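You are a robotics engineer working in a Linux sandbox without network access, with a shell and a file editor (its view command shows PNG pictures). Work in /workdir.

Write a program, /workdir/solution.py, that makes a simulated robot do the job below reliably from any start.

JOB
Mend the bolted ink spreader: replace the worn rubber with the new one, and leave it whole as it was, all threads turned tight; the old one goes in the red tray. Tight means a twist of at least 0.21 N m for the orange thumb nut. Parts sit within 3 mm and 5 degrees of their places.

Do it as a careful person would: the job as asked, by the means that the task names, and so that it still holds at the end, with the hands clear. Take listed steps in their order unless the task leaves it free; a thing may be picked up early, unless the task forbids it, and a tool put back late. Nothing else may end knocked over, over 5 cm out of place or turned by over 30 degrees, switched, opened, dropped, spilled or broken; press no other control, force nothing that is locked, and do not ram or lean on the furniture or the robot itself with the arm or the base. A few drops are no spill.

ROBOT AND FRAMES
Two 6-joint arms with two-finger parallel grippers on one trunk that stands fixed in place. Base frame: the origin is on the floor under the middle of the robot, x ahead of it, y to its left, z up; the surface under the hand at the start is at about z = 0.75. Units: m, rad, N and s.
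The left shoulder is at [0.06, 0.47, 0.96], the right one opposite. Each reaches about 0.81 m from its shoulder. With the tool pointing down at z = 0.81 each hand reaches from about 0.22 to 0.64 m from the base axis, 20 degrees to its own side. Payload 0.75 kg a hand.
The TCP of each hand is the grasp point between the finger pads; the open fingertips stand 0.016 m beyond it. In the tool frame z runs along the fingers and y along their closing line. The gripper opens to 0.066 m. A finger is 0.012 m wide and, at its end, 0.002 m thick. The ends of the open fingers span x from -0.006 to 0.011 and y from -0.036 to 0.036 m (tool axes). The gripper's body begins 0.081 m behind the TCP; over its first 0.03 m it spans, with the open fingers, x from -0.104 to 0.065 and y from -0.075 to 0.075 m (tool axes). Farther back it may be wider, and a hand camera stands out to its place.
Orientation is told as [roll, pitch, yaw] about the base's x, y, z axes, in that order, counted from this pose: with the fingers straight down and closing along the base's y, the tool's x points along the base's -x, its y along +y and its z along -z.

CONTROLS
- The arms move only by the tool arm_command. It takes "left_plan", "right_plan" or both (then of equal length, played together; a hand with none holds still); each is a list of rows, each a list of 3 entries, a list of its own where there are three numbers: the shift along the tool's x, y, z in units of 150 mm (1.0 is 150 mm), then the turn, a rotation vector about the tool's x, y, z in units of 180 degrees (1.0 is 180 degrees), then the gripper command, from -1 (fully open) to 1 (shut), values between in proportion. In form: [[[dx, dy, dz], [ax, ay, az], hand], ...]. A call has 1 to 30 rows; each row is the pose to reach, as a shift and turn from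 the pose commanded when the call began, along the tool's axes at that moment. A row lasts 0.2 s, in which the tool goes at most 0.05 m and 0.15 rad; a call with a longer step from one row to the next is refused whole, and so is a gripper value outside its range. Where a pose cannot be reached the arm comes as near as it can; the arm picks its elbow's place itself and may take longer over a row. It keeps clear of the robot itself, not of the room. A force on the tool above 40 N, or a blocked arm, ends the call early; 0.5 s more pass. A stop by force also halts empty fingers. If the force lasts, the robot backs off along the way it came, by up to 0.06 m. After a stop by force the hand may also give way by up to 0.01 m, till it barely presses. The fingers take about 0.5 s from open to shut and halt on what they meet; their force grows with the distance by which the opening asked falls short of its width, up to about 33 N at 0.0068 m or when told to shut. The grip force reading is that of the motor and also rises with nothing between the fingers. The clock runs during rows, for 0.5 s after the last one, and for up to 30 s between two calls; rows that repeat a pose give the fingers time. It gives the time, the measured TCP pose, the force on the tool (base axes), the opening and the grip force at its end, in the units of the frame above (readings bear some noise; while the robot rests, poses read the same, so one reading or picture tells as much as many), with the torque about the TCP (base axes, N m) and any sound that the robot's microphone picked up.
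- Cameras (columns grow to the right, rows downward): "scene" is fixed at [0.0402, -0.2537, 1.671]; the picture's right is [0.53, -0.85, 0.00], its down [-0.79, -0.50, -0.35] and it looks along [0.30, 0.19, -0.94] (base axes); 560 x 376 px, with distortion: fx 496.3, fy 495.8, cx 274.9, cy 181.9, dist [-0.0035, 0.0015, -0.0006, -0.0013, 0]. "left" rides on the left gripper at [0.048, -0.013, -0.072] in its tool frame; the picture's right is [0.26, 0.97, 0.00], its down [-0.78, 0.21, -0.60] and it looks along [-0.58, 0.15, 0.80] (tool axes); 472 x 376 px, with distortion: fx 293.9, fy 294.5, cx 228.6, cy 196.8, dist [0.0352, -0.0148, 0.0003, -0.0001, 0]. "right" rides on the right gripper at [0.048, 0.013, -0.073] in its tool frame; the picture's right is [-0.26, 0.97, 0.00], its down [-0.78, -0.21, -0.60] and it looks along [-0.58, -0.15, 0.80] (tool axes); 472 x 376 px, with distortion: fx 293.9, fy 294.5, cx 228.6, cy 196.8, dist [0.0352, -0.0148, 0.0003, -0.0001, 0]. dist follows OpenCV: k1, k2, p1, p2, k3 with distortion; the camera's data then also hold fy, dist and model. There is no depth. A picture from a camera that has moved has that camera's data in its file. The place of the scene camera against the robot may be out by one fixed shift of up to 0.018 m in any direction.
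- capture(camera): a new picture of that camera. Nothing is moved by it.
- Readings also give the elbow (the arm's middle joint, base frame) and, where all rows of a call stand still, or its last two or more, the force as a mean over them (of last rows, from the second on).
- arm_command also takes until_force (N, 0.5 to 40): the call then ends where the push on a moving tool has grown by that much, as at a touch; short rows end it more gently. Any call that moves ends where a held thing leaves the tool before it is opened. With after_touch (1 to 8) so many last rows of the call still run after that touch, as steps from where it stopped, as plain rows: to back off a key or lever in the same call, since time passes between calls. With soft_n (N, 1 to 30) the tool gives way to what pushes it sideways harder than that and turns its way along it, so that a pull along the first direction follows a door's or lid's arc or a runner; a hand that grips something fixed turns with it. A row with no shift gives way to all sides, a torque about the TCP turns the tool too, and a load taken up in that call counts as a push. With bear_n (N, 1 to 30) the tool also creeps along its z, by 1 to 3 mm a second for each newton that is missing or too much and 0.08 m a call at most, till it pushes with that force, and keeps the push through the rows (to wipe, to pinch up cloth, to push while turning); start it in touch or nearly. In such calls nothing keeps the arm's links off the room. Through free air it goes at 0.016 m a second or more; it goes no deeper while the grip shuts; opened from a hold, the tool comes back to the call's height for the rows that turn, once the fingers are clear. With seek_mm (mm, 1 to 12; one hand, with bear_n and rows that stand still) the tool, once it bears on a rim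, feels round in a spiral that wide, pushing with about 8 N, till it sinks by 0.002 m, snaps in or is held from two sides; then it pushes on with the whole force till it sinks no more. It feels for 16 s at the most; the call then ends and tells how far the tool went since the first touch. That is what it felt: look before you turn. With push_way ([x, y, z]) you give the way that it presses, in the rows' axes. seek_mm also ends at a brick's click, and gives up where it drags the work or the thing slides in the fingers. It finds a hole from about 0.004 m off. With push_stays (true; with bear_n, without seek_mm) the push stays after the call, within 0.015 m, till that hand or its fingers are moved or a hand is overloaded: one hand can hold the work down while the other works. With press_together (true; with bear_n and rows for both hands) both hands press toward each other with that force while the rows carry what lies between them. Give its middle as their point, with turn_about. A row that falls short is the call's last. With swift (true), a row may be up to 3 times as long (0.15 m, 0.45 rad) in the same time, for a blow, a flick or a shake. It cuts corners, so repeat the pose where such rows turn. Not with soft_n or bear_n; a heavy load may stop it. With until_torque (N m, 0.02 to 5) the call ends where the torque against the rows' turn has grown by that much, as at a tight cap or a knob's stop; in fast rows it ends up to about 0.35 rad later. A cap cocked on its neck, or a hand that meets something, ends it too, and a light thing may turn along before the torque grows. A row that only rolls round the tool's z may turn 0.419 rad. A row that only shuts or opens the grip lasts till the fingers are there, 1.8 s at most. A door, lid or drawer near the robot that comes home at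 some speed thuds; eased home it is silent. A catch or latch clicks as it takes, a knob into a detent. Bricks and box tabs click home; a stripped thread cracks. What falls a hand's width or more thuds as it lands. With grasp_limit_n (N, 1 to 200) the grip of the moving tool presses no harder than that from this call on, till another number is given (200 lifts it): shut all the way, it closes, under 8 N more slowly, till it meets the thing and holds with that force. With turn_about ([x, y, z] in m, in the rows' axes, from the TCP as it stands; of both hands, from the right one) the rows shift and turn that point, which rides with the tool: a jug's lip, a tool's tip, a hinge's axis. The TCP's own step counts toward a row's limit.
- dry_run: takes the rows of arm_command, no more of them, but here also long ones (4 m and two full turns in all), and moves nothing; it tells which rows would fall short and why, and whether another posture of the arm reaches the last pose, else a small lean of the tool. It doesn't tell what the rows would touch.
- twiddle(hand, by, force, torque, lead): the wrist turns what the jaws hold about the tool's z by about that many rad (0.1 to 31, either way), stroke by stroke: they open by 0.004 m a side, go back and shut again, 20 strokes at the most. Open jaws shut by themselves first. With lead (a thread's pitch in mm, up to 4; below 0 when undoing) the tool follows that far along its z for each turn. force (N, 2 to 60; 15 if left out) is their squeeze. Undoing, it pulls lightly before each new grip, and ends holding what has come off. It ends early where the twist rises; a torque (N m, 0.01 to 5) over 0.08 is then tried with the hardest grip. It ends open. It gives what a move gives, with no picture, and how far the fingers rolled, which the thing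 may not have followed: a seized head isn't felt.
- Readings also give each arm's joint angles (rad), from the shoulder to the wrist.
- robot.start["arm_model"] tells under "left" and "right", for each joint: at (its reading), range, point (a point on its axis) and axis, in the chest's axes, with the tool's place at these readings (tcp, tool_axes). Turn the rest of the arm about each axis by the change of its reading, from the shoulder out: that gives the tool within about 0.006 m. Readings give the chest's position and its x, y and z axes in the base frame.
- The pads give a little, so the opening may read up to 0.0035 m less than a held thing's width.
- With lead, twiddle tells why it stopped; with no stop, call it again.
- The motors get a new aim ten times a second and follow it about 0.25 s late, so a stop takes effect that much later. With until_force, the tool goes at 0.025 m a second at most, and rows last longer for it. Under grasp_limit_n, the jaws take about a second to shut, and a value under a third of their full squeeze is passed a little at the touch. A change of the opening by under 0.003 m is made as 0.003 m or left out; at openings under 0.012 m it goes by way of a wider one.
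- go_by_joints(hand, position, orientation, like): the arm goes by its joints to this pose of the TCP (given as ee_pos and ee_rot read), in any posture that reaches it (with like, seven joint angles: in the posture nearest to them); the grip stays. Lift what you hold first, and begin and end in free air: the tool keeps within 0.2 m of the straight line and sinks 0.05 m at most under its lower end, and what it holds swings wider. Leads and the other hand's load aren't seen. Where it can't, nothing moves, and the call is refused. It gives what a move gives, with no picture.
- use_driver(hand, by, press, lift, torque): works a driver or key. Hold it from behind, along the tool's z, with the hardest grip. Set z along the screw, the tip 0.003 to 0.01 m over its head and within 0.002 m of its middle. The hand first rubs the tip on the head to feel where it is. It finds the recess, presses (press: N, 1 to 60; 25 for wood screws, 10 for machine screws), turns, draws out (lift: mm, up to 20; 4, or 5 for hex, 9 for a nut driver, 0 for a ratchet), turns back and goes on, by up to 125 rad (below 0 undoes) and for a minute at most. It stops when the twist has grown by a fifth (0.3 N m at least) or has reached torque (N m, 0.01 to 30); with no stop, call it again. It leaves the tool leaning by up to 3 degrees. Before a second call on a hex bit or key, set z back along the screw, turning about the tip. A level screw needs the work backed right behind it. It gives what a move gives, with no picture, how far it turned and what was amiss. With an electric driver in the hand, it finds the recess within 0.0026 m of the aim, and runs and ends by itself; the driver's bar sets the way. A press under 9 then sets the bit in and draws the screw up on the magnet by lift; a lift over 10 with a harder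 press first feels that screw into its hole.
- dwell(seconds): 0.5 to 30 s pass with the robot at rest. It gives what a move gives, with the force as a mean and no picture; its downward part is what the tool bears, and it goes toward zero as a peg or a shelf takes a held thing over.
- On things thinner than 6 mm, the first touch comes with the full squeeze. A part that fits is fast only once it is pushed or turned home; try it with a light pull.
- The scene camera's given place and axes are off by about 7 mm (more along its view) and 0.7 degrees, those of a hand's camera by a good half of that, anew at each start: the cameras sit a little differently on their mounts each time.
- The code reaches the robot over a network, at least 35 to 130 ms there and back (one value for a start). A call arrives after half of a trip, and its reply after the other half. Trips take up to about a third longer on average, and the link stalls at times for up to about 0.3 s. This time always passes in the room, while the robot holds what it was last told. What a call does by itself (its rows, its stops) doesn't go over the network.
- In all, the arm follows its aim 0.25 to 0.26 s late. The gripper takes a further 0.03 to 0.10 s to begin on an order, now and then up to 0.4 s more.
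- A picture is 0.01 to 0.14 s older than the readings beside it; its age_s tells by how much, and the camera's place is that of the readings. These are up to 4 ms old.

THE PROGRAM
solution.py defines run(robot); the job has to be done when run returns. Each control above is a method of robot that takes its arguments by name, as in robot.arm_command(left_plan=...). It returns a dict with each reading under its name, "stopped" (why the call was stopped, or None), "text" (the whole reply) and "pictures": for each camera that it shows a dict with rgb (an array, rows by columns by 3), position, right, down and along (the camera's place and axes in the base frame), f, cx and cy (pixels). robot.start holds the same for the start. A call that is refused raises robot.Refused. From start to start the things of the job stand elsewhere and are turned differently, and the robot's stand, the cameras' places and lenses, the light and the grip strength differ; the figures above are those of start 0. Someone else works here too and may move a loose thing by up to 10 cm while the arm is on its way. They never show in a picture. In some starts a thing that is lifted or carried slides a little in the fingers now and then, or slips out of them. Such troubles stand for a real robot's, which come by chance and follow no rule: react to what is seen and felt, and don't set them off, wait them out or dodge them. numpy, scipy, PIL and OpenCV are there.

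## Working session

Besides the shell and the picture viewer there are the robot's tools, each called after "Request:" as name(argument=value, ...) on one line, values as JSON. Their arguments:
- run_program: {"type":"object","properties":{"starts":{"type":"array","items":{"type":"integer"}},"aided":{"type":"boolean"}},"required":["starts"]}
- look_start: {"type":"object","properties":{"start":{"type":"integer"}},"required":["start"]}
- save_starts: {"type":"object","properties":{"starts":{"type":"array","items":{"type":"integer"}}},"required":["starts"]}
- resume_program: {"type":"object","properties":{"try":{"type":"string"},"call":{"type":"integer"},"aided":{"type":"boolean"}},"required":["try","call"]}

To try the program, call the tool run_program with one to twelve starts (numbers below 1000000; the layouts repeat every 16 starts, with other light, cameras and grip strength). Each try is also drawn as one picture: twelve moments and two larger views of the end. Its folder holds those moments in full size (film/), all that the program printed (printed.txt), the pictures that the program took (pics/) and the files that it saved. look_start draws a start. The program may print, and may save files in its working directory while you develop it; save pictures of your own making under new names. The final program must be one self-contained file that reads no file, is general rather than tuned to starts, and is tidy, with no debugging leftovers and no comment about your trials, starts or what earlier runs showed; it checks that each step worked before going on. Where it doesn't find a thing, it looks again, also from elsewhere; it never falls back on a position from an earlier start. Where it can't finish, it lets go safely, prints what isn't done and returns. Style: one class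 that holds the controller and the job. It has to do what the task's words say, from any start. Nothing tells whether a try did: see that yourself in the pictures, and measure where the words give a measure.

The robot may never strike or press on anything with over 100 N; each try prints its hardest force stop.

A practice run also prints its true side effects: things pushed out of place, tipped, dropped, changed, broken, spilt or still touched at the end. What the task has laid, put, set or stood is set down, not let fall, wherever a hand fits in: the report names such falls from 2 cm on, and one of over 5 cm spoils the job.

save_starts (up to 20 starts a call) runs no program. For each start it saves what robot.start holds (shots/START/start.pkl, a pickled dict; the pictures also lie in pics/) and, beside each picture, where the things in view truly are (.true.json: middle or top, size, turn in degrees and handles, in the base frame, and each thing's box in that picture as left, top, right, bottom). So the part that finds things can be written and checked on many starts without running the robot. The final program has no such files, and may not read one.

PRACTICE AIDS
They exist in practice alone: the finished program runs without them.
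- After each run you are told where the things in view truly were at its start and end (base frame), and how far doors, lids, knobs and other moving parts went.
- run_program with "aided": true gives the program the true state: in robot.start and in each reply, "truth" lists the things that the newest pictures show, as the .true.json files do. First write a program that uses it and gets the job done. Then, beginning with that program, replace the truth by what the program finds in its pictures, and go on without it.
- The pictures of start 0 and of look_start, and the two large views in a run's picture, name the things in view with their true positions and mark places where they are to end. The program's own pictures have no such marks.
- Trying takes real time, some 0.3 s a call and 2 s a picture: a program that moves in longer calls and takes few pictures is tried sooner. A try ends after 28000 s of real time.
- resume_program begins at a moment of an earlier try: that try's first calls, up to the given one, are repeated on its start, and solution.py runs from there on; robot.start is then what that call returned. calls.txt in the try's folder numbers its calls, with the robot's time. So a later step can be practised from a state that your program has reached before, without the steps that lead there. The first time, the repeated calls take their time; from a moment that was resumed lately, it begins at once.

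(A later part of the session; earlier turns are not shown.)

Request:
run_program(starts=[204,207,208,209,210,211,212,213,214,215,216,217], aided=false)

```text
start 204: the program ran to its end; ended at 589 s after 342 calls; force stops 0; side effects: none; picture: runs/047_start204/film.png
truly, at the start (base frame, m): new rubber middle [0.334, 0.3, 0.769], turned -63.0 degrees; clamp bar middle [0.355, -0.06, 0.789], turned -90.0 degrees; orange thumb nut middle [0.355, -0.06, 0.802], turned -90.0 degrees; worn rubber middle [0.344, -0.06, 0.779], turned -90.0 degrees; red tray top [0.315, -0.275, 0.754], turned -88.0 degrees; spares board middle [0.356, 0.199, 0.758], turned -94.0 degrees; spreader handle middle [0.386, -0.06, 0.783], turned -90.0 degrees; spreader jig middle [0.375, -0.06, 0.762], turned -90.0 degrees; red tray middle [0.315, -0.275, 0.764], turned -88.0 degrees; spreader leaflet middle [0.585, -0.09, 0.883], turned -90.0 degrees; foam offcut middle [0.585, 0.194, 0.752], its own corners [[0.508, 0.275, 0.752], [0.495, 0.132, 0.752], [0.659, 0.137, 0.752], [0.676, 0.234, 0.752]], 100% lying open; flowered cloth middle [0.593, 0.262, 0.753], its own corners [[0.485, 0.375, 0.753], [0.475, 0.172, 0.751], [0.689, 0.23, 0.756], [0.665, 0.322, 0.752]], 100% lying open; cloth scrap middle [0.476, 0.358, 0.751], its own corners [[0.449, 0.404, 0.751], [0.454, 0.341, 0.751], [0.493, 0.314, 0.751], [0.513, 0.374, 0.751]], 100% lying open; rubber band middle [0.408, -0.481, 0.751], turned -90.0 degrees
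truly, at the end (base frame, m): new rubber middle [0.344, -0.06, 0.779], turned -91.0 degrees; clamp bar middle [0.355, -0.059, 0.789], turned -91.0 degrees; orange thumb nut middle [0.355, -0.06, 0.802], turned -135.0 degrees; worn rubber middle [0.314, -0.275, 0.758], turned -178.0 degrees; red tray top [0.315, -0.274, 0.754], turned -88.0 degrees; rubber band middle [0.408, -0.481, 0.751], turned -90.0 degrees; red tray middle [0.315, -0.274, 0.764], turned -88.0 degrees; jar lid middle [0.514, -0.526, 0.813], turned -90.0 degrees; cord offcut middle [0.461, -0.482, 0.752]; rubber band middle [0.43, -0.555, 0.754], turned -90.0 degrees; rubber band middle [0.432, -0.551, 0.752], turned -90.0 degrees; rubber band middle [0.439, -0.55, 0.755], turned -90.0 degrees; rubber band middle [0.438, -0.549, 0.751], turned -90.0 degrees; masking tape wad middle [0.382, -0.615, 0.758], turned -115.0 degrees; cloth scrap middle [0.476, 0.358, 0.751], its own corners [[0.449, 0.404, 0.751], [0.454, 0.341, 0.751], [0.493, 0.314, 0.751], [0.513, 0.374, 0.751]], 100% lying open; pigment jar middle [0.514, -0.526, 0.784], turned -90.0 degrees
The spreader is mended and the worn rubber lies in the red tray.

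start 207: the program ran to its end; ended at 615 s after 347 calls; force stops 0; side effects: none; picture: runs/047_start207/film.png
truly, at the start (base frame, m): new rubber middle [0.391, 0.273, 0.771], turned -111.0 degrees; clamp bar middle [0.405, -0.01, 0.789], turned -90.0 degrees; orange thumb nut middle [0.405, -0.01, 0.802], turned -90.0 degrees; worn rubber middle [0.394, -0.01, 0.779], turned -90.0 degrees; red tray top [0.389, -0.212, 0.754], turned -89.0 degrees; spreader handle middle [0.436, -0.01, 0.783], turned -90.0 degrees; red tray middle [0.389, -0.212, 0.764], turned -89.0 degrees; spreader jig middle [0.425, -0.01, 0.762], turned -90.0 degrees; spares board middle [0.41, 0.25, 0.758], turned -92.0 degrees; spreader leaflet middle [0.635, -0.04, 0.883], turned -90.0 degrees; foam offcut middle [0.635, 0.244, 0.752], its own corners [[0.558, 0.325, 0.752], [0.545, 0.182, 0.752], [0.709, 0.187, 0.752], [0.726, 0.284, 0.752]], 100% lying open; rubber band middle [0.458, -0.431, 0.751], turned -90.0 degrees; flowered cloth middle [0.643, 0.311, 0.753], its own corners [[0.535, 0.425, 0.753], [0.525, 0.222, 0.751], [0.739, 0.28, 0.756], [0.715, 0.372, 0.752]], 100% lying open; cord offcut middle [0.511, -0.432, 0.752]
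truly, at the end (base frame, m): new rubber middle [0.394, -0.01, 0.779], turned -91.0 degrees; clamp bar middle [0.405, -0.009, 0.789], turned -90.0 degrees; orange thumb nut middle [0.405, -0.009, 0.802], turned -141.0 degrees; worn rubber middle [0.39, -0.211, 0.758], turned -178.0 degrees; red tray top [0.389, -0.211, 0.754], turned -89.0 degrees; rubber band middle [0.458, -0.431, 0.751], turned -90.0 degrees; cardboard sheet middle [0.375, -0.59, 0.752], turned -90.0 degrees; masking tape wad middle [0.432, -0.565, 0.758], turned -115.0 degrees; rubber band middle [0.48, -0.505, 0.754], turned -90.0 degrees; rubber band middle [0.482, -0.501, 0.752], turned -90.0 degrees; rubber band middle [0.489, -0.5, 0.755], turned -90.0 degrees; rubber band middle [0.488, -0.499, 0.751], turned -90.0 degrees; cord offcut middle [0.511, -0.432, 0.752]; spares board middle [0.41, 0.25, 0.758], turned -92.0 degrees; jar lid middle [0.564, -0.476, 0.813], turned -90.0 degrees; cloth scrap middle [0.526, 0.408, 0.751], its own corners [[0.499, 0.454, 0.751], [0.504, 0.391, 0.751], [0.543, 0.364, 0.751], [0.563, 0.424, 0.751]], 100% lying open
The spreader is mended and the worn rubber lies in the red tray.

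start 208: the program ran to its end; ended at 603 s after 362 calls; force stops 0; side effects: none; picture: runs/047_start208/film.png
truly, at the start (base frame, m): new rubber middle [0.386, 0.071, 0.768], turned 19.0 degrees; clamp bar middle [0.405, -0.11, 0.789], turned -90.0 degrees; orange thumb nut middle [0.405, -0.11, 0.802], turned -90.0 degrees; worn rubber middle [0.394, -0.11, 0.779], turned -90.0 degrees; red tray top [0.395, -0.35, 0.754], turned -100.0 degrees; red tray middle [0.395, -0.35, 0.764], turned -100.0 degrees; spreader handle middle [0.436, -0.11, 0.783], turned -90.0 degrees; spreader jig middle [0.425, -0.11, 0.762], turned -90.0 degrees; spares board middle [0.387, 0.143, 0.758], turned -95.0 degrees; spreader leaflet middle [0.612, -0.134, 0.883], turned -90.0 degrees; rubber band middle [0.458, -0.531, 0.751], turned -90.0 degrees; cord offcut middle [0.511, -0.532, 0.752]
truly, at the end (base frame, m): new rubber middle [0.395, -0.108, 0.779], turned -91.0 degrees; clamp bar middle [0.405, -0.109, 0.789], turned -90.0 degrees; worn rubber middle [0.399, -0.348, 0.758], turned -10.0 degrees; red tray top [0.395, -0.35, 0.754], turned -100.0 degrees; red tray middle [0.395, -0.35, 0.764], turned -100.0 degrees; rubber band middle [0.458, -0.531, 0.751], turned -90.0 degrees; cord offcut middle [0.511, -0.532, 0.752]; rubber band middle [0.48, -0.605, 0.754], turned -90.0 degrees; rubber band middle [0.482, -0.601, 0.752], turned -90.0 degrees; rubber band middle [0.489, -0.6, 0.755], turned -90.0 degrees; rubber band middle [0.488, -0.599, 0.751], turned -90.0 degrees; jar lid middle [0.564, -0.576, 0.813], turned -90.0 degrees; masking tape wad middle [0.432, -0.665, 0.758], turned -115.0 degrees; cloth scrap middle [0.526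, 0.308, 0.751], its own corners [[0.499, 0.354, 0.751], [0.504, 0.291, 0.751], [0.543, 0.264, 0.751], [0.563, 0.324, 0.751]], 100% lying open; cardboard sheet middle [0.375, -0.69, 0.752], turned -90.0 degrees; pigment jar middle [0.564, -0.576, 0.784], turned -90.0 degrees
The spreader is mended and the worn rubber lies in the red tray.

start 209: the program ran to its end; ended at 560 s after 331 calls; force stops 0; side effects: none; picture: runs/047_start209/film.png
truly, at the start (base frame, m): new rubber middle [0.403, 0.328, 0.768], turned -170.0 degrees; clamp bar middle [0.405, 0.04, 0.789], turned -90.0 degrees; orange thumb nut middle [0.405, 0.04, 0.802], turned -90.0 degrees; worn rubber middle [0.394, 0.04, 0.779], turned -90.0 degrees; red tray top [0.385, -0.17, 0.754], turned -94.0 degrees; red tray middle [0.385, -0.17, 0.764], turned -94.0 degrees; spreader handle middle [0.436, 0.04, 0.783], turned -90.0 degrees; spreader jig middle [0.425, 0.04, 0.762], turned -90.0 degrees; spreader leaflet middle [0.617, 0.011, 0.883], turned -91.0 degrees; spares board middle [0.379, 0.325, 0.758], turned -90.0 degrees; cord offcut middle [0.511, -0.382, 0.752]; jar lid middle [0.564, -0.426, 0.813], turned -90.0 degrees; rubber band middle [0.489, -0.45, 0.755], turned -90.0 degrees; rubber band middle [0.488, -0.449, 0.751], turned -90.0 degrees; rubber band middle [0.482, -0.451, 0.752], turned -90.0 degrees; rubber band middle [0.48, -0.455, 0.754], turned -90.0 degrees
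truly, at the end (base frame, m): new rubber middle [0.395, 0.039, 0.779], turned -90.0 degrees; clamp bar middle [0.406, 0.04, 0.789], turned -91.0 degrees; orange thumb nut middle [0.405, 0.04, 0.802], turned 165.0 degrees; worn rubber middle [0.382, -0.169, 0.758], turned -4.0 degrees; red tray top [0.385, -0.17, 0.754], turned -94.0 degrees; spares board middle [0.379, 0.324, 0.758], turned -90.0 degrees; cardboard sheet middle [0.375, -0.54, 0.752], turned -90.0 degrees; masking tape wad middle [0.432, -0.515, 0.758], turned -115.0 degrees; rubber band middle [0.458, -0.381, 0.751], turned -90.0 degrees; bottle cap middle [0.554, -0.553, 0.89], turned -162.0 degrees; rubber band middle [0.48, -0.455, 0.754], turned -90.0 degrees; rubber band middle [0.482, -0.451, 0.752], turned -90.0 degrees; rubber band middle [0.489, -0.45, 0.755], turned -90.0 degrees; rubber band middle [0.488, -0.449, 0.751], turned -90.0 degrees; cardboard disc middle [0.483, -0.51, 0.751], turned -90.0 degrees; jar lid middle [0.564, -0.426, 0.813], turned -90.0 degrees
The spreader is mended and the worn rubber lies in the red tray.

start 210: the program ran to its end; ended at 612 s after 347 calls; force stops 0; side effects: none; picture: runs/047_start210/film.png
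truly, at the start (base frame, m): new rubber middle [0.263, 0.303, 0.77], turned 101.0 degrees; clamp bar middle [0.355, -0.01, 0.789], turned -90.0 degrees; orange thumb nut middle [0.355, -0.01, 0.802], turned -90.0 degrees; worn rubber middle [0.344, -0.01, 0.779], turned -90.0 degrees; red tray top [0.352, -0.236, 0.754], turned -86.0 degrees; red tray middle [0.352, -0.236, 0.764], turned -86.0 degrees; spreader handle middle [0.386, -0.01, 0.783], turned -90.0 degrees; spreader jig middle [0.375, -0.01, 0.762], turned -90.0 degrees; spares board middle [0.346, 0.233, 0.758], turned -91.0 degrees; spreader leaflet middle [0.566, -0.042, 0.883], turned -91.0 degrees; rubber band middle [0.408, -0.431, 0.751], turned -90.0 degrees; foam offcut middle [0.585, 0.244, 0.752], its own corners [[0.508, 0.325, 0.752], [0.495, 0.182, 0.752], [0.659, 0.187, 0.752], [0.676, 0.284, 0.752]], 100% lying open; cord offcut middle [0.461, -0.432, 0.752]; flowered cloth middle [0.593, 0.312, 0.753], its own corners [[0.485, 0.425, 0.753], [0.475, 0.222, 0.751], [0.689, 0.28, 0.756], [0.665, 0.372, 0.752]], 100% lying open; jar lid middle [0.514, -0.476, 0.813], turned -90.0 degrees; cloth scrap middle [0.476, 0.408, 0.751], its own corners [[0.449, 0.454, 0.751], [0.454, 0.391, 0.751], [0.493, 0.364, 0.751], [0.513, 0.424, 0.751]], 100% lying open
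truly, at the end (base frame, m): new rubber middle [0.345, -0.01, 0.779], turned -91.0 degrees; clamp bar middle [0.355, -0.01, 0.789], turned -91.0 degrees; orange thumb nut middle [0.355, -0.009, 0.802], turned -141.0 degrees; worn rubber middle [0.352, -0.236, 0.758], turned -176.0 degrees; red tray top [0.352, -0.236, 0.754], turned -86.0 degrees; rubber band middle [0.408, -0.431, 0.751], turned -90.0 degrees; bottle cap middle [0.504, -0.603, 0.89], turned -162.0 degrees; jar lid middle [0.514, -0.476, 0.813], turned -90.0 degrees; masking tape wad middle [0.382, -0.565, 0.758], turned -115.0 degrees; rubber band middle [0.43, -0.505, 0.754], turned -90.0 degrees; rubber band middle [0.432, -0.501, 0.752], turned -90.0 degrees; rubber band middle [0.439, -0.5, 0.755], turned -90.0 degrees; rubber band middle [0.438, -0.499, 0.751], turned -90.0 degrees; cardboard sheet middle [0.325, -0.59, 0.752], turned -90.0 degrees; cord offcut middle [0.461, -0.432, 0.752]; cardboard disc middle [0.433, -0.56, 0.751], turned -90.0 degrees
The spreader is mended and the worn rubber lies in the red tray.

start 211: the program ran to its end; ended at 563 s after 331 calls; force stops 0; side effects: none; picture: runs/047_start211/film.png
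truly, at the start (base frame, m): new rubber middle [0.293, 0.338, 0.769], turned -47.0 degrees; clamp bar middle [0.355, 0.04, 0.789], turned -90.0 degrees; orange thumb nut middle [0.355, 0.04, 0.802], turned -90.0 degrees; worn rubber middle [0.344, 0.04, 0.779], turned -90.0 degrees; red tray top [0.35, -0.154, 0.754], turned -82.0 degrees; spreader handle middle [0.386, 0.04, 0.783], turned -90.0 degrees; spares board middle [0.366, 0.281, 0.758], turned -91.0 degrees; red tray middle [0.35, -0.154, 0.764], turned -82.0 degrees; spreader jig middle [0.375, 0.04, 0.762], turned -90.0 degrees; spreader leaflet middle [0.585, 0.01, 0.883], turned -90.0 degrees; foam offcut middle [0.585, 0.294, 0.752], its own corners [[0.508, 0.375, 0.752], [0.495, 0.232, 0.752], [0.659, 0.237, 0.752], [0.676, 0.334, 0.752]], 100% lying open; flowered cloth middle [0.593, 0.362, 0.753], its own corners [[0.485, 0.475, 0.753], [0.475, 0.272, 0.751], [0.689, 0.33, 0.756], [0.665, 0.422, 0.752]], 100% lying open; cloth scrap middle [0.476, 0.458, 0.751], its own corners [[0.449, 0.504, 0.751], [0.454, 0.441, 0.751], [0.493, 0.414, 0.751], [0.513, 0.474, 0.751]], 100% lying open
truly, at the end (base frame, m): new rubber middle [0.345, 0.04, 0.779], turned -91.0 degrees; clamp bar middle [0.356, 0.039, 0.789], turned -91.0 degrees; orange thumb nut middle [0.355, 0.04, 0.802], turned -136.0 degrees; worn rubber middle [0.349, -0.155, 0.758], turned -172.0 degrees; red tray top [0.351, -0.154, 0.754], turned -82.0 degrees; bottle cap middle [0.504, -0.553, 0.89], turned -162.0 degrees; masking tape wad middle [0.382, -0.515, 0.758], turned -115.0 degrees; cardboard sheet middle [0.325, -0.54, 0.752], turned -90.0 degrees; rubber band middle [0.408, -0.381, 0.751], turned -90.0 degrees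; rubber band middle [0.43, -0.455, 0.754], turned -90.0 degrees; rubber band middle [0.432, -0.451, 0.752], turned -90.0 degrees; rubber band middle [0.439, -0.45, 0.755], turned -90.0 degrees; rubber band middle [0.438, -0.449, 0.751], turned -90.0 degrees; jar lid middle [0.514, -0.426, 0.813], turned -90.0 degrees; cardboard disc middle [0.433, -0.51, 0.751], turned -90.0 degrees; spares board middle [0.366, 0.281, 0.758], turned -91.0 degrees
The spreader is mended and the worn rubber lies in the red tray.

start 212: the program ran to its end; ended at 680 s after 382 calls; force stops 0; side effects: none; picture: runs/047_start212/film.png
truly, at the start (base frame, m): new rubber middle [0.337, 0.268, 0.769], turned -141.0 degrees; clamp bar middle [0.405, -0.01, 0.789], turned -90.0 degrees; orange thumb nut middle [0.405, -0.01, 0.802], turned -90.0 degrees; worn rubber middle [0.394, -0.01, 0.779], turned -90.0 degrees; red tray top [0.369, -0.204, 0.754], turned -87.0 degrees; spares board middle [0.38, 0.27, 0.758], turned -87.0 degrees; cloth scrap middle [0.526, 0.408, 0.751], its own corners [[0.499, 0.454, 0.751], [0.504, 0.391, 0.751], [0.543, 0.364, 0.751], [0.563, 0.424, 0.751]], 100% lying open; flowered cloth middle [0.643, 0.312, 0.753], its own corners [[0.535, 0.425, 0.753], [0.525, 0.222, 0.751], [0.739, 0.28, 0.756], [0.715, 0.372, 0.752]], 100% lying open; foam offcut middle [0.635, 0.244, 0.752], its own corners [[0.558, 0.325, 0.752], [0.545, 0.182, 0.752], [0.709, 0.187, 0.752], [0.726, 0.284, 0.752]], 100% lying open; spreader handle middle [0.436, -0.01, 0.783], turned -90.0 degrees; spreader jig middle [0.425, -0.01, 0.762], turned -90.0 degrees; red tray middle [0.369, -0.204, 0.764], turned -87.0 degrees; spreader leaflet middle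 [0.615, -0.043, 0.883], turned -88.0 degrees
truly, at the end (base frame, m): new rubber middle [0.395, -0.01, 0.779], turned -91.0 degrees; clamp bar middle [0.405, -0.01, 0.789], turned -91.0 degrees; orange thumb nut middle [0.405, -0.009, 0.802], turned -151.0 degrees; worn rubber middle [0.369, -0.205, 0.758], turned -176.0 degrees; cardboard sheet middle [0.375, -0.59, 0.752], turned -90.0 degrees; rubber band middle [0.459, -0.431, 0.751], turned -90.0 degrees; masking tape wad middle [0.432, -0.565, 0.758], turned -115.0 degrees; spares board middle [0.38, 0.27, 0.758], turned -87.0 degrees; rubber band middle [0.48, -0.505, 0.754], turned -90.0 degrees; rubber band middle [0.482, -0.501, 0.752], turned -90.0 degrees; rubber band middle [0.489, -0.5, 0.755], turned -90.0 degrees; rubber band middle [0.488, -0.499, 0.751], turned -90.0 degrees; cord offcut middle [0.511, -0.432, 0.752]; cardboard disc middle [0.483, -0.56, 0.751], turned -90.0 degrees; jar lid middle [0.564, -0.476, 0.813], turned -90.0 degrees; cloth scrap middle [0.526, 0.408, 0.751], its own corners [[0.499, 0.454, 0.751], [0.504, 0.391, 0.751], [0.543, 0.364, 0.751], [0.563, 0.424, 0.751]], 100% lying open
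Mishap: the right arm was stopped: stopped in row 5 (right hand): the held thing left the tool; the commanded pose is now the measured one
The spreader is mended and the worn rubber lies in the red tray.

start 213: the program ran to its end; ended at 604 s after 358 calls; force stops 0; side effects: none; picture: runs/047_start213/film.png
truly, at the start (base frame, m): new rubber middle [0.456, 0.138, 0.768], turned 10.0 degrees; clamp bar middle [0.405, -0.11, 0.789], turned -90.0 degrees; orange thumb nut middle [0.405, -0.11, 0.802], turned -90.0 degrees; worn rubber middle [0.394, -0.11, 0.779], turned -90.0 degrees; red tray top [0.401, -0.307, 0.754], turned -98.0 degrees; red tray middle [0.401, -0.307, 0.764], turned -98.0 degrees; spreader handle middle [0.436, -0.11, 0.783], turned -90.0 degrees; spreader leaflet middle [0.635, -0.14, 0.883], turned -90.0 degrees; spreader jig middle [0.425, -0.11, 0.762], turned -90.0 degrees; spares board middle [0.391, 0.188, 0.758], turned -87.0 degrees; rubber band middle [0.459, -0.531, 0.751], turned -90.0 degrees; cord offcut middle [0.511, -0.532, 0.752]; jar lid middle [0.564, -0.576, 0.813], turned -90.0 degrees; pigment jar middle [0.564, -0.576, 0.784], turned -90.0 degrees; lead connector middle [0.739, -0.389, 0.755], turned 95.0 degrees; rubber band middle [0.489, -0.6, 0.755], turned -90.0 degrees
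truly, at the end (base frame, m): new rubber middle [0.394, -0.109, 0.779], turned -91.0 degrees; clamp bar middle [0.405, -0.109, 0.789], turned -91.0 degrees; orange thumb nut middle [0.405, -0.109, 0.802], turned -148.0 degrees; worn rubber middle [0.401, -0.308, 0.758], turned -8.0 degrees; red tray top [0.401, -0.307, 0.754], turned -98.0 degrees; red tray middle [0.401, -0.307, 0.764], turned -98.0 degrees; rubber band middle [0.459, -0.531, 0.751], turned -90.0 degrees; cord offcut middle [0.511, -0.532, 0.752]; spares board middle [0.391, 0.188, 0.758], turned -87.0 degrees; rubber band middle [0.48, -0.605, 0.754], turned -90.0 degrees; rubber band middle [0.482, -0.601, 0.752], turned -90.0 degrees; cloth scrap middle [0.526, 0.308, 0.751], its own corners [[0.499, 0.354, 0.751], [0.504, 0.291, 0.751], [0.543, 0.264, 0.751], [0.563, 0.324, 0.751]], 100% lying open; rubber band middle [0.489, -0.6, 0.755], turned -90.0 degrees; rubber band middle [0.488, -0.599, 0.751], turned -90.0 degrees; masking tape wad middle [0.432, -0.665, 0.758], turned -115.0 degrees; cardboard sheet middle [0.375, -0.69, 0.752], turned -90.0 degrees
The spreader is mended and the worn rubber lies in the red tray.

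start 214: the program ran to its end; ended at 556 s after 312 calls; force stops 0; side effects: none; picture: runs/047_start214/film.png
truly, at the start (base frame, m): new rubber middle [0.343, 0.328, 0.771], turned -124.0 degrees; clamp bar middle [0.355, 0.04, 0.789], turned -90.0 degrees; orange thumb nut middle [0.355, 0.04, 0.802], turned -90.0 degrees; worn rubber middle [0.344, 0.04, 0.779], turned -90.0 degrees; red tray top [0.33, -0.185, 0.754], turned -81.0 degrees; spreader handle middle [0.386, 0.04, 0.783], turned -90.0 degrees; spreader jig middle [0.375, 0.04, 0.762], turned -90.0 degrees; red tray middle [0.33, -0.185, 0.764], turned -81.0 degrees; spreader leaflet middle [0.585, 0.01, 0.883], turned -90.0 degrees; spares board middle [0.352, 0.289, 0.758], turned -88.0 degrees; rubber band middle [0.409, -0.381, 0.751], turned -90.0 degrees; cord offcut middle [0.461, -0.382, 0.752]; foam offcut middle [0.585, 0.294, 0.752], its own corners [[0.508, 0.375, 0.752], [0.495, 0.232, 0.752], [0.659, 0.237, 0.752], [0.676, 0.334, 0.752]], 100% lying open; flowered cloth middle [0.593, 0.362, 0.753], its own corners [[0.485, 0.475, 0.753], [0.475, 0.272, 0.751], [0.689, 0.33, 0.756], [0.665, 0.422, 0.752]], 100% lying open; pigment jar middle [0.514, -0.426, 0.784], turned -90.0 degrees; cloth scrap middle [0.476, 0.458, 0.751], its own corners [[0.449, 0.504, 0.751], [0.454, 0.441, 0.751], [0.493, 0.414, 0.751], [0.513, 0.474, 0.751]], 100% lying open
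truly, at the end (base frame, m): new rubber middle [0.344, 0.041, 0.779], turned -91.0 degrees; clamp bar middle [0.355, 0.041, 0.789], turned -91.0 degrees; orange thumb nut middle [0.355, 0.04, 0.802], turned 176.0 degrees; worn rubber middle [0.331, -0.184, 0.758], turned -171.0 degrees; red tray top [0.33, -0.185, 0.754], turned -81.0 degrees; bottle cap middle [0.504, -0.553, 0.89], turned -162.0 degrees; masking tape wad middle [0.382, -0.515, 0.758], turned -115.0 degrees; cardboard sheet middle [0.325, -0.54, 0.752], turned -90.0 degrees; rubber band middle [0.409, -0.381, 0.751], turned -90.0 degrees; rubber band middle [0.43, -0.455, 0.754], turned -90.0 degrees; rubber band middle [0.432, -0.451, 0.752], turned -90.0 degrees; rubber band middle [0.439, -0.45, 0.755], turned -90.0 degrees; rubber band middle [0.438, -0.449, 0.751], turned -90.0 degrees; jar lid middle [0.514, -0.426, 0.813], turned -90.0 degrees; spares board middle [0.351, 0.289, 0.758], turned -88.0 degrees; cardboard disc middle [0.433, -0.51, 0.751], turned -90.0 degrees
The spreader is mended and the worn rubber lies in the red tray.

start 215: the program ran to its end; ended at 717 s after 393 calls; force stops 0; side effects: none; picture: runs/047_start215/film.png
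truly, at the start (base frame, m): new rubber middle [0.396, 0.272, 0.77], turned 68.0 degrees; clamp bar middle [0.455, 0.04, 0.789], turned -90.0 degrees; orange thumb nut middle [0.455, 0.04, 0.802], turned -90.0 degrees; worn rubber middle [0.444, 0.04, 0.779], turned -90.0 degrees; red tray top [0.436, -0.19, 0.754], turned -72.0 degrees; red tray middle [0.436, -0.19, 0.764], turned -72.0 degrees; spreader handle middle [0.486, 0.04, 0.783], turned -90.0 degrees; spreader jig middle [0.475, 0.04, 0.762], turned -90.0 degrees; spares board middle [0.436, 0.278, 0.758], turned -91.0 degrees; spreader leaflet middle [0.685, 0.01, 0.883], turned -90.0 degrees; rubber band middle [0.508, -0.381, 0.751], turned -90.0 degrees; cord offcut middle [0.561, -0.382, 0.752]
truly, at the end (base frame, m): new rubber middle [0.445, 0.04, 0.779], turned -91.0 degrees; clamp bar middle [0.456, 0.04, 0.789], turned -91.0 degrees; orange thumb nut middle [0.455, 0.04, 0.802], turned -165.0 degrees; worn rubber middle [0.437, -0.189, 0.758], turned -161.0 degrees; red tray top [0.436, -0.19, 0.754], turned -72.0 degrees; cardboard sheet middle [0.425, -0.54, 0.752], turned -90.0 degrees; masking tape wad middle [0.482, -0.515, 0.758], turned -115.0 degrees; spares board middle [0.436, 0.278, 0.758], turned -91.0 degrees; rubber band middle [0.508, -0.381, 0.751], turned -90.0 degrees; rubber band middle [0.53, -0.455, 0.754], turned -90.0 degrees; rubber band middle [0.532, -0.451, 0.752], turned -90.0 degrees; rubber band middle [0.539, -0.45, 0.755], turned -90.0 degrees; bottle cap middle [0.604, -0.553, 0.89], turned -162.0 degrees; rubber band middle [0.538, -0.449, 0.751], turned -90.0 degrees; cardboard disc middle [0.533, -0.51, 0.751], turned -90.0 degrees; cord offcut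 middle [0.561, -0.382, 0.752]
The spreader is mended and the worn rubber lies in the red tray.

start 216: the program ran to its end; ended at 597 s after 349 calls; force stops 0; side effects: none; picture: runs/047_start216/film.png
truly, at the start (base frame, m): new rubber middle [0.323, 0.341, 0.771], turned 98.0 degrees; clamp bar middle [0.405, 0.04, 0.789], turned -90.0 degrees; orange thumb nut middle [0.405, 0.04, 0.802], turned -90.0 degrees; worn rubber middle [0.394, 0.04, 0.779], turned -90.0 degrees; red tray top [0.37, -0.206, 0.754], turned -83.0 degrees; red tray middle [0.37, -0.206, 0.764], turned -83.0 degrees; spreader handle middle [0.436, 0.04, 0.783], turned -90.0 degrees; spreader jig middle [0.425, 0.04, 0.762], turned -90.0 degrees; spreader leaflet middle [0.635, 0.01, 0.883], turned -90.0 degrees; rubber band middle [0.459, -0.381, 0.751], turned -90.0 degrees; spares board middle [0.405, 0.306, 0.758], turned -91.0 degrees; jar lid middle [0.564, -0.426, 0.813], turned -90.0 degrees; rubber band middle [0.489, -0.45, 0.755], turned -90.0 degrees; rubber band middle [0.482, -0.451, 0.752], turned -90.0 degrees; rubber band middle [0.488, -0.449, 0.751], turned -90.0 degrees; rubber band middle [0.48, -0.455, 0.754], turned -90.0 degrees
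truly, at the end (base frame, m): new rubber middle [0.395, 0.04, 0.779], turned -90.0 degrees; clamp bar middle [0.406, 0.04, 0.789], turned -90.0 degrees; orange thumb nut middle [0.406, 0.04, 0.802], turned -158.0 degrees; worn rubber middle [0.367, -0.206, 0.758], turned -173.0 degrees; red tray top [0.37, -0.206, 0.754], turned -83.0 degrees; cardboard sheet middle [0.375, -0.54, 0.752], turned -90.0 degrees; masking tape wad middle [0.432, -0.515, 0.758], turned -115.0 degrees; spares board middle [0.405, 0.306, 0.758], turned -91.0 degrees; rubber band middle [0.459, -0.381, 0.751], turned -90.0 degrees; bottle cap middle [0.554, -0.553, 0.89], turned -162.0 degrees; rubber band middle [0.48, -0.455, 0.754], turned -90.0 degrees; rubber band middle [0.482, -0.451, 0.752], turned -90.0 degrees; rubber band middle [0.489, -0.45, 0.755], turned -90.0 degrees; rubber band middle [0.488, -0.449, 0.751], turned -90.0 degrees; cardboard disc middle [0.483, -0.51, 0.751], turned -90.0 degrees; jar lid middle [0.564, -0.426, 0.813], turned -90.0 degrees
Mishap: the thumb nut does not get down to its place on the spreader
The spreader is mended and the worn rubber lies in the red tray.

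start 217: the program ran to its end; ended at 561 s after 334 calls; force stops 0; side effects: none; picture: runs/047_start217/film.png
truly, at the start (base frame, m): new rubber middle [0.424, 0.117, 0.77], turned -163.0 degrees; clamp bar middle [0.405, -0.11, 0.789], turned -90.0 degrees; orange thumb nut middle [0.405, -0.11, 0.802], turned -90.0 degrees; worn rubber middle [0.394, -0.11, 0.779], turned -90.0 degrees; red tray top [0.376, -0.343, 0.754], turned -102.0 degrees; spares board middle [0.375, 0.127, 0.758], turned -91.0 degrees; spreader handle middle [0.436, -0.11, 0.783], turned -90.0 degrees; spreader jig middle [0.425, -0.11, 0.762], turned -90.0 degrees; red tray middle [0.376, -0.343, 0.764], turned -102.0 degrees; jar lid middle [0.564, -0.576, 0.813], turned -90.0 degrees; rubber band middle [0.459, -0.531, 0.751], turned -90.0 degrees; cord offcut middle [0.511, -0.532, 0.752]; pigment jar middle [0.564, -0.576, 0.784], turned -90.0 degrees; rubber band middle [0.489, -0.6, 0.755], turned -90.0 degrees; rubber band middle [0.488, -0.599, 0.751], turned -90.0 degrees; rubber band middle [0.482, -0.601, 0.752], turned -90.0 degrees
truly, at the end (base frame, m): new rubber middle [0.394, -0.109, 0.779], turned -91.0 degrees; clamp bar middle [0.405, -0.11, 0.789], turned -91.0 degrees; orange thumb nut middle [0.405, -0.109, 0.802], turned -131.0 degrees; worn rubber middle [0.374, -0.342, 0.758], turned -12.0 degrees; red tray top [0.376, -0.342, 0.754], turned -102.0 degrees; red tray middle [0.376, -0.342, 0.764], turned -102.0 degrees; rubber band middle [0.459, -0.531, 0.751], turned -90.0 degrees; cord offcut middle [0.511, -0.532, 0.752]; rubber band middle [0.48, -0.605, 0.754], turned -90.0 degrees; rubber band middle [0.482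, -0.601, 0.752], turned -90.0 degrees; rubber band middle [0.489, -0.6, 0.755], turned -90.0 degrees; rubber band middle [0.488, -0.599, 0.751], turned -90.0 degrees; jar lid middle [0.564, -0.576, 0.813], turned -90.0 degrees; masking tape wad middle [0.432, -0.665, 0.758], turned -115.0 degrees; cardboard sheet middle [0.375, -0.69, 0.752], turned -90.0 degrees; pigment jar middle [0.564, -0.576, 0.784], turned -90.0 degrees
Mishap: the right arm was stopped: stopped in row 4 (right hand): the held thing left the tool; the commanded pose is now the measured one
The spreader is mended and the worn rubber lies in the red tray.
```

View /workdir/runs/047_start208/film.png

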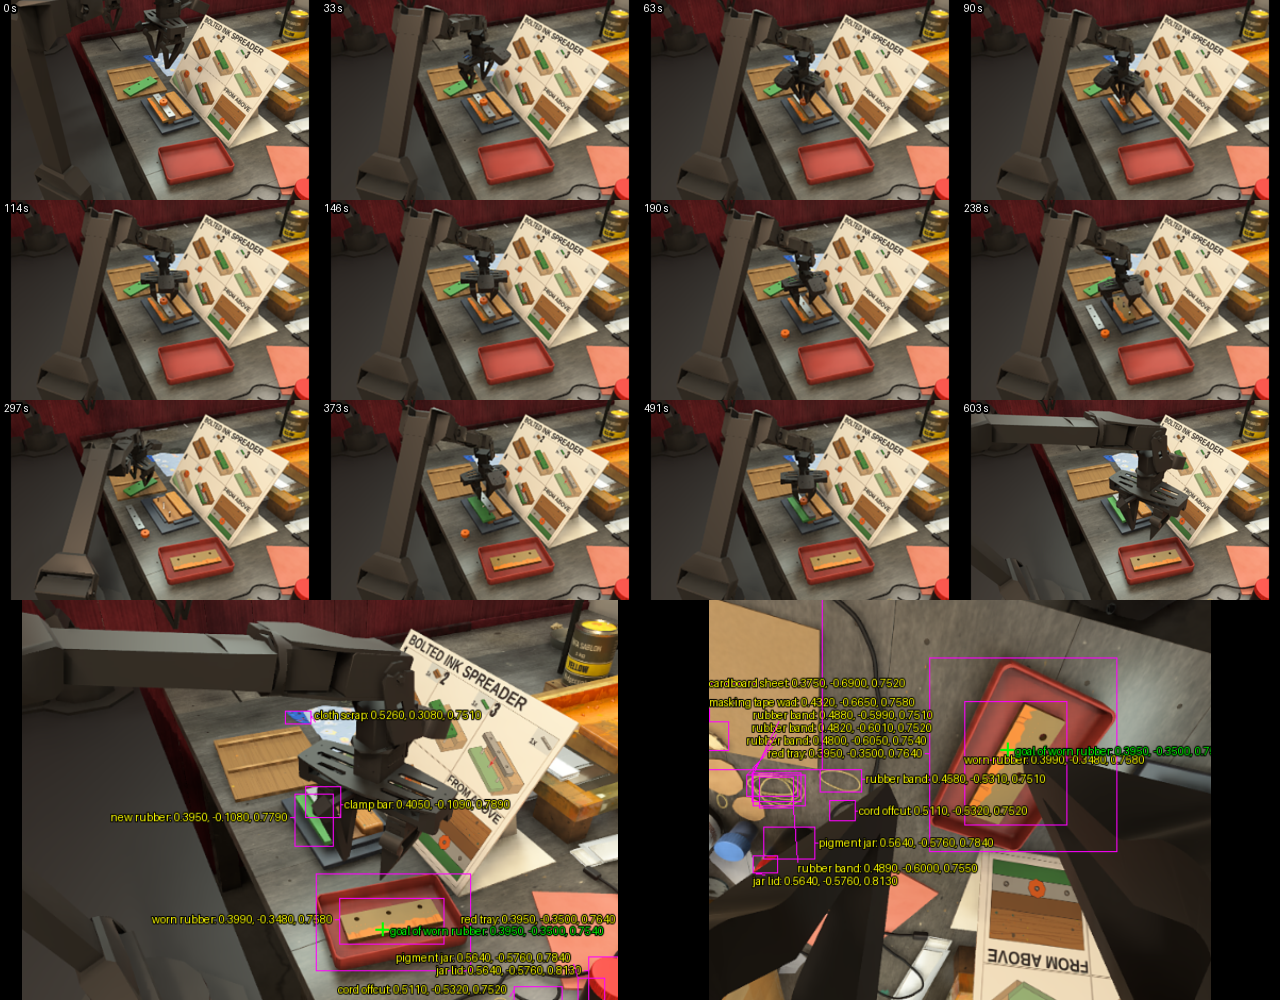

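```bash
cd /workdir/runs; ls 047_start208 047_start208/film; ls 047_start208/pics | tail -8; for s in 212 217; do echo == $s; cat 047_start$s/printed.txt; grep -v "arm_command$\|capture$" 047_start$s/calls.txt | head; done; cat ../dev/sh.py ../dev/sh2.py
```

```text
047_start208:
calls.txt
film
film.png
pics
printed.txt
solution.py

047_start208/film:
00_0s.png
01_33s.png
02_63s.png
03_90s.png
04_114s.png
05_146s.png
06_190s.png
07_238s.png
08_297s.png
09_373s.png
10_491s.png
11_603s.png
311_right.json
311_right.png
367_right.json
367_right.png
403_right.json
403_right.png
405_right.json
405_right.png
== 212
Mishap: the right arm was stopped: stopped in row 5 (right hand): the held thing left the tool; the commanded pose is now the measured one
The spreader is mended and the worn rubber lies in the red tray.
== 217
Mishap: the right arm was stopped: stopped in row 4 (right hand): the held thing left the tool; the commanded pose is now the measured one
The spreader is mended and the worn rubber lies in the red tray.
import sys,glob
from PIL import Image, ImageDraw
run=sys.argv[1]; ims=[]
for n in sys.argv[2:]:
    p=glob.glob(f'/workdir/runs/{run}/pics/{int(n):03d}_*.png')[0]
    im=Image.open(p).convert('RGB').resize((378,301)); ImageDraw.Draw(im).text((4,4),p.split("/")[-1],fill=(255,255,0)); ims.append(im)
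W,H=ims[0].size; c=min(4,len(ims))
sh=Image.new('RGB',(W*c,H*((len(ims)+c-1)//c)))
for i,im in enumerate(ims): sh.paste(im,((i%c)*W,(i//c)*H))
sh.save('/workdir/v/a.png')
import sys; sys.path.insert(0,'/workdir/dev')
from dv import *
ims=[]
for spec in sys.argv[1:]:
    run,a,b=spec.split(':'); V=views(run)
    ims+=[cv2.resize(img(v,1),(378,301)) for n,v in V.items() if int(a)<=n<=int(b) and hasattr(v,'mount')][:5]
sheet(ims,5)
```

```bash
cd /workdir; ls runs/047_start208/pics | sort -n | tr '\n' ' '; echo; ls runs/047_start212/pics | grep png | tr '\n' ' '; echo;  ls runs/047_start217/pics | grep png | tr '\n' ' '; python3 dev/sh.py 047_start208 311 367 403 405
```

```text
000_left.json 000_left.png 000_right.json 000_right.png 000_scene.json 000_scene.png 004_left.json 004_left.png 007_left.json 007_left.png 009_left.json 009_left.png 013_right.json 013_right.png 016_right.json 016_right.png 020_right.json 020_right.png 024_right.json 024_right.png 098_right.json 098_right.png 101_right.json 101_right.png 110_right.json 110_right.png 112_right.json 112_right.png 116_right.json 116_right.png 123_right.json 123_right.png 134_right.json 134_right.png 136_right.json 136_right.png 145_right.json 145_right.png 147_right.json 147_right.png 150_right.json 150_right.png 152_right.json 152_right.png 160_right.json 160_right.png 173_right.json 173_right.png 175_right.json 175_right.png 182_right.json 182_right.png 184_right.json 184_right.png 188_left.json 188_left.png 191_right.json 191_right.png 193_right.json 193_right.png 204_right.json 204_right.png 207_right.json 207_right.png 210_right.json 210_right.png 234_right.json 234_right.png 236_right.json 236_right.png 239_right.json 239_right.png 245_right.json 245_right.png 248_right.json 248_right.png 250_right.json 250_right.png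 272_right.json 272_right.png 274_right.json 274_right.png 276_right.json 276_right.png 281_right.json 281_right.png 284_right.json 284_right.png 287_right.json 287_right.png 302_right.json 302_right.png 308_right.json 308_right.png 311_right.json 311_right.png 367_right.json 367_right.png 403_right.json 403_right.png 405_right.json 405_right.png 
000_left.png 000_right.png 000_scene.png 004_left.png 007_left.png 011_left.png 017_right.png 019_right.png 023_right.png 027_right.png 088_right.png 092_right.png 100_right.png 103_right.png 105_right.png 107_right.png 114_right.png 124_right.png 133_left.png 135_left.png 144_left.png 147_left.png 150_left.png 157_left.png 161_right.png 163_right.png 165_right.png 171_right.png 184_right.png 188_right.png 194_right.png 196_right.png 199_right.png 202_left.png 206_right.png 209_left.png 216_left.png 220_left.png 222_left.png 242_left.png 247_right.png 251_left.png 257_left.png 260_left.png 262_left.png 283_left.png 288_right.png 290_right.png 294_right.png 297_right.png 299_right.png 315_right.png 320_right.png 323_right.png 389_right.png 424_right.png 426_right.png 
000_left.png 000_right.png 000_scene.png 004_left.png 007_left.png 009_left.png 013_right.png 016_right.png 020_right.png 024_right.png 089_right.png 092_right.png 099_right.png 102_right.png 106_right.png 116_right.png 127_right.png 129_right.png 136_right.png 138_right.png 141_right.png 143_right.png 147_right.png 161_right.png 163_right.png 172_right.png 174_right.png 177_left.png 180_left.png 184_left.png 187_left.png 190_left.png 198_left.png 203_right.png 205_right.png 209_right.png 213_right.png 215_right.png 230_right.png 232_right.png 234_right.png 240_right.png 243_right.png 245_right.png 260_right.png 262_right.png 264_right.png 271_right.png 274_right.png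 276_right.png 291_right.png 296_right.png 299_right.png 355_right.png 375_right.png 377_right.png 
```

View /workdir/v/a.png

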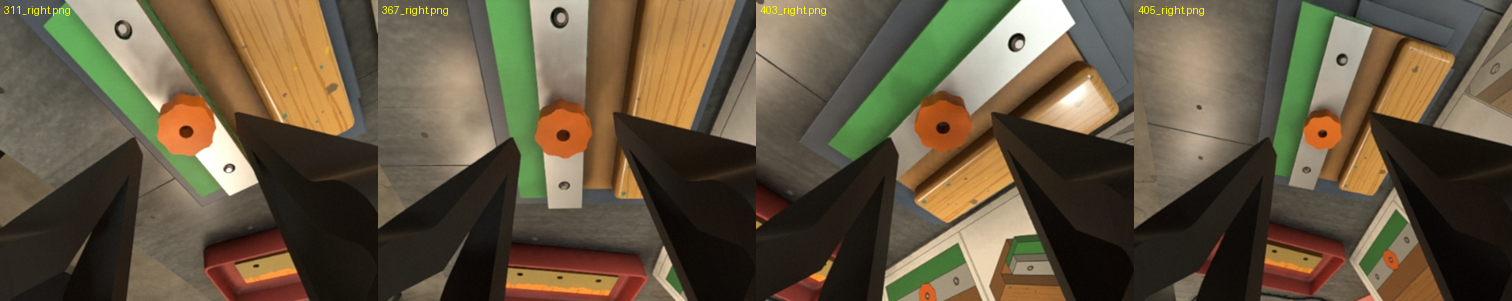

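```bash
cd /workdir; python3 dev/sh.py 047_start212 163 165 171 184 188 194 196 199 202 206 209 216; cp v/a.png v/s212.png; python3 dev/sh.py 047_start217 161 163 172 174 177 180 198 203 205 209 213 215; cp v/a.png v/s217.png
```

```text
(no output)
```

View /workdir/v/s212.png

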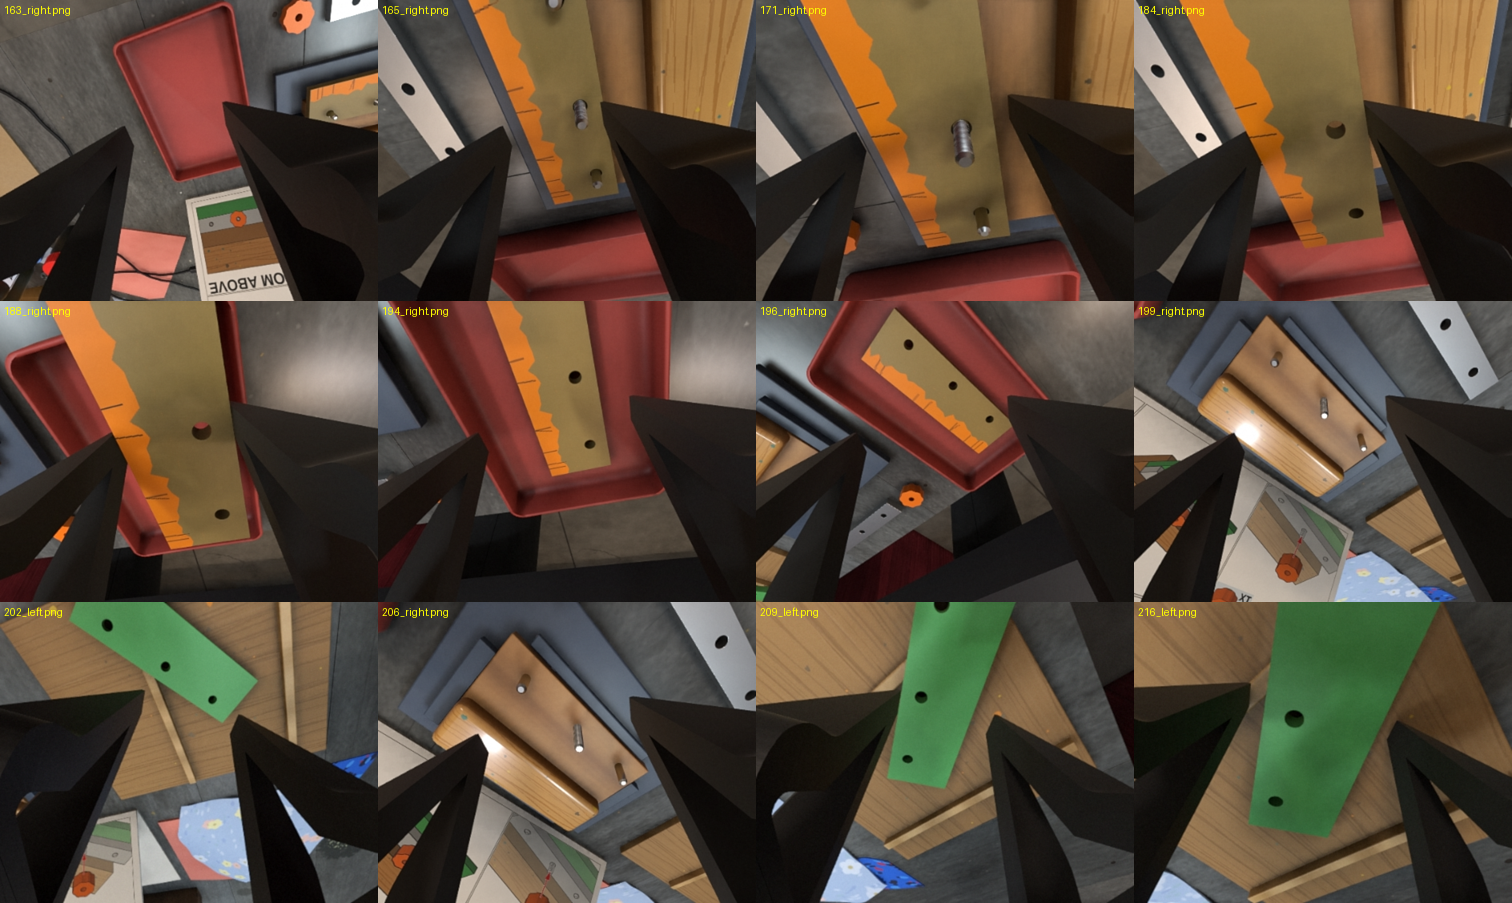

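View /workdir/v/s217.png

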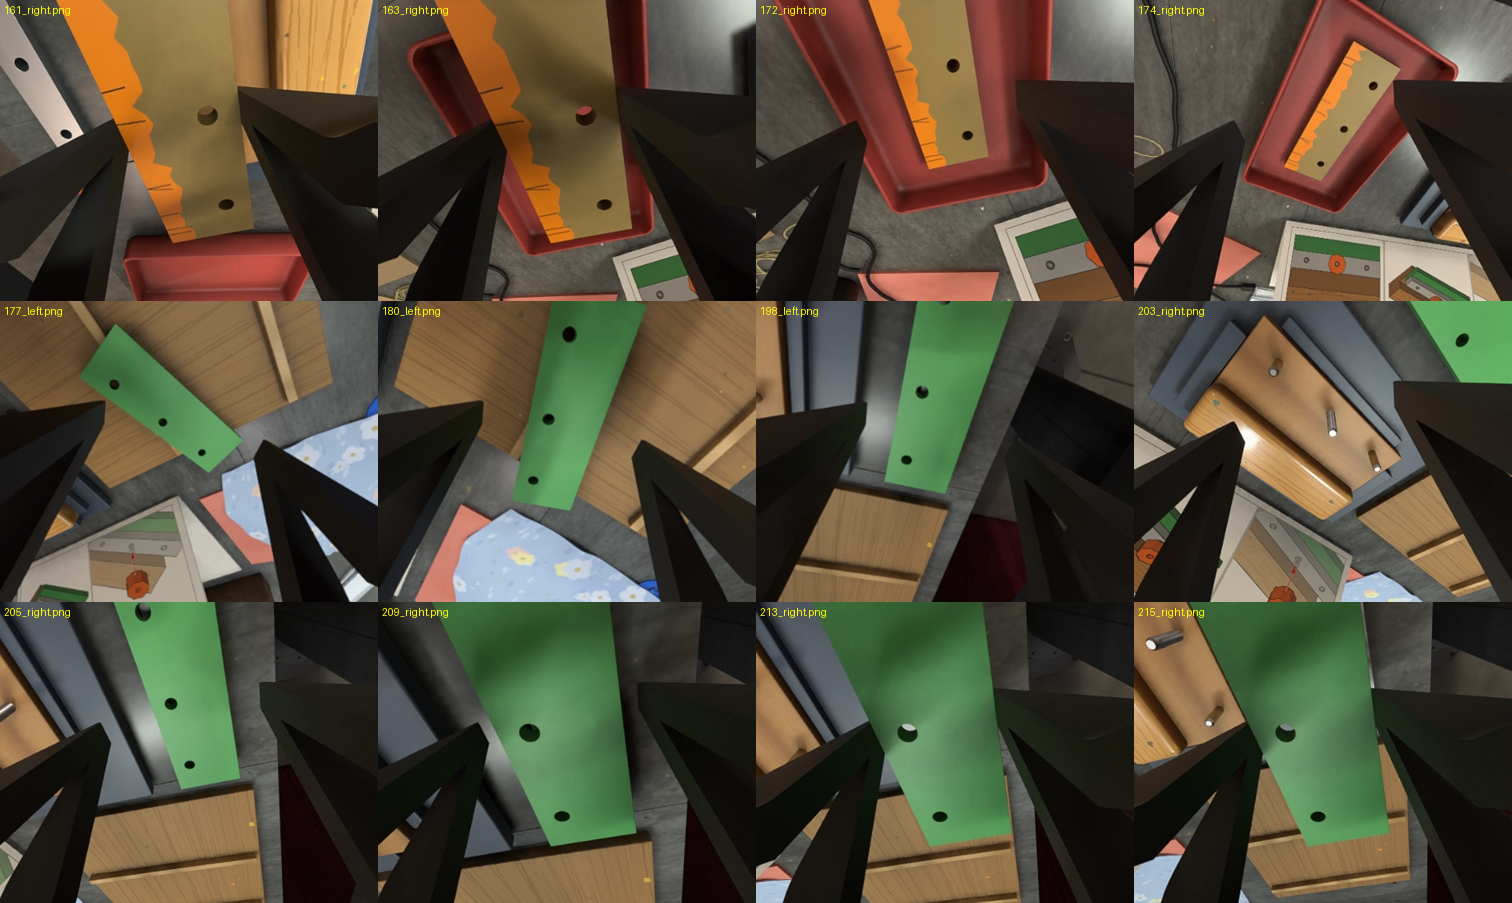

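```bash
cd /workdir; python3 dev/sh.py 047_start212 88 92 100 103 105 107 114 124 288 290 294 297; cp v/a.png v/s212.png; python3 dev/sh.py 047_start217 89 92 99 102 106 116 260 262 264 271 274 276; cp v/a.png v/s217.png
```

```text
(no output)
```

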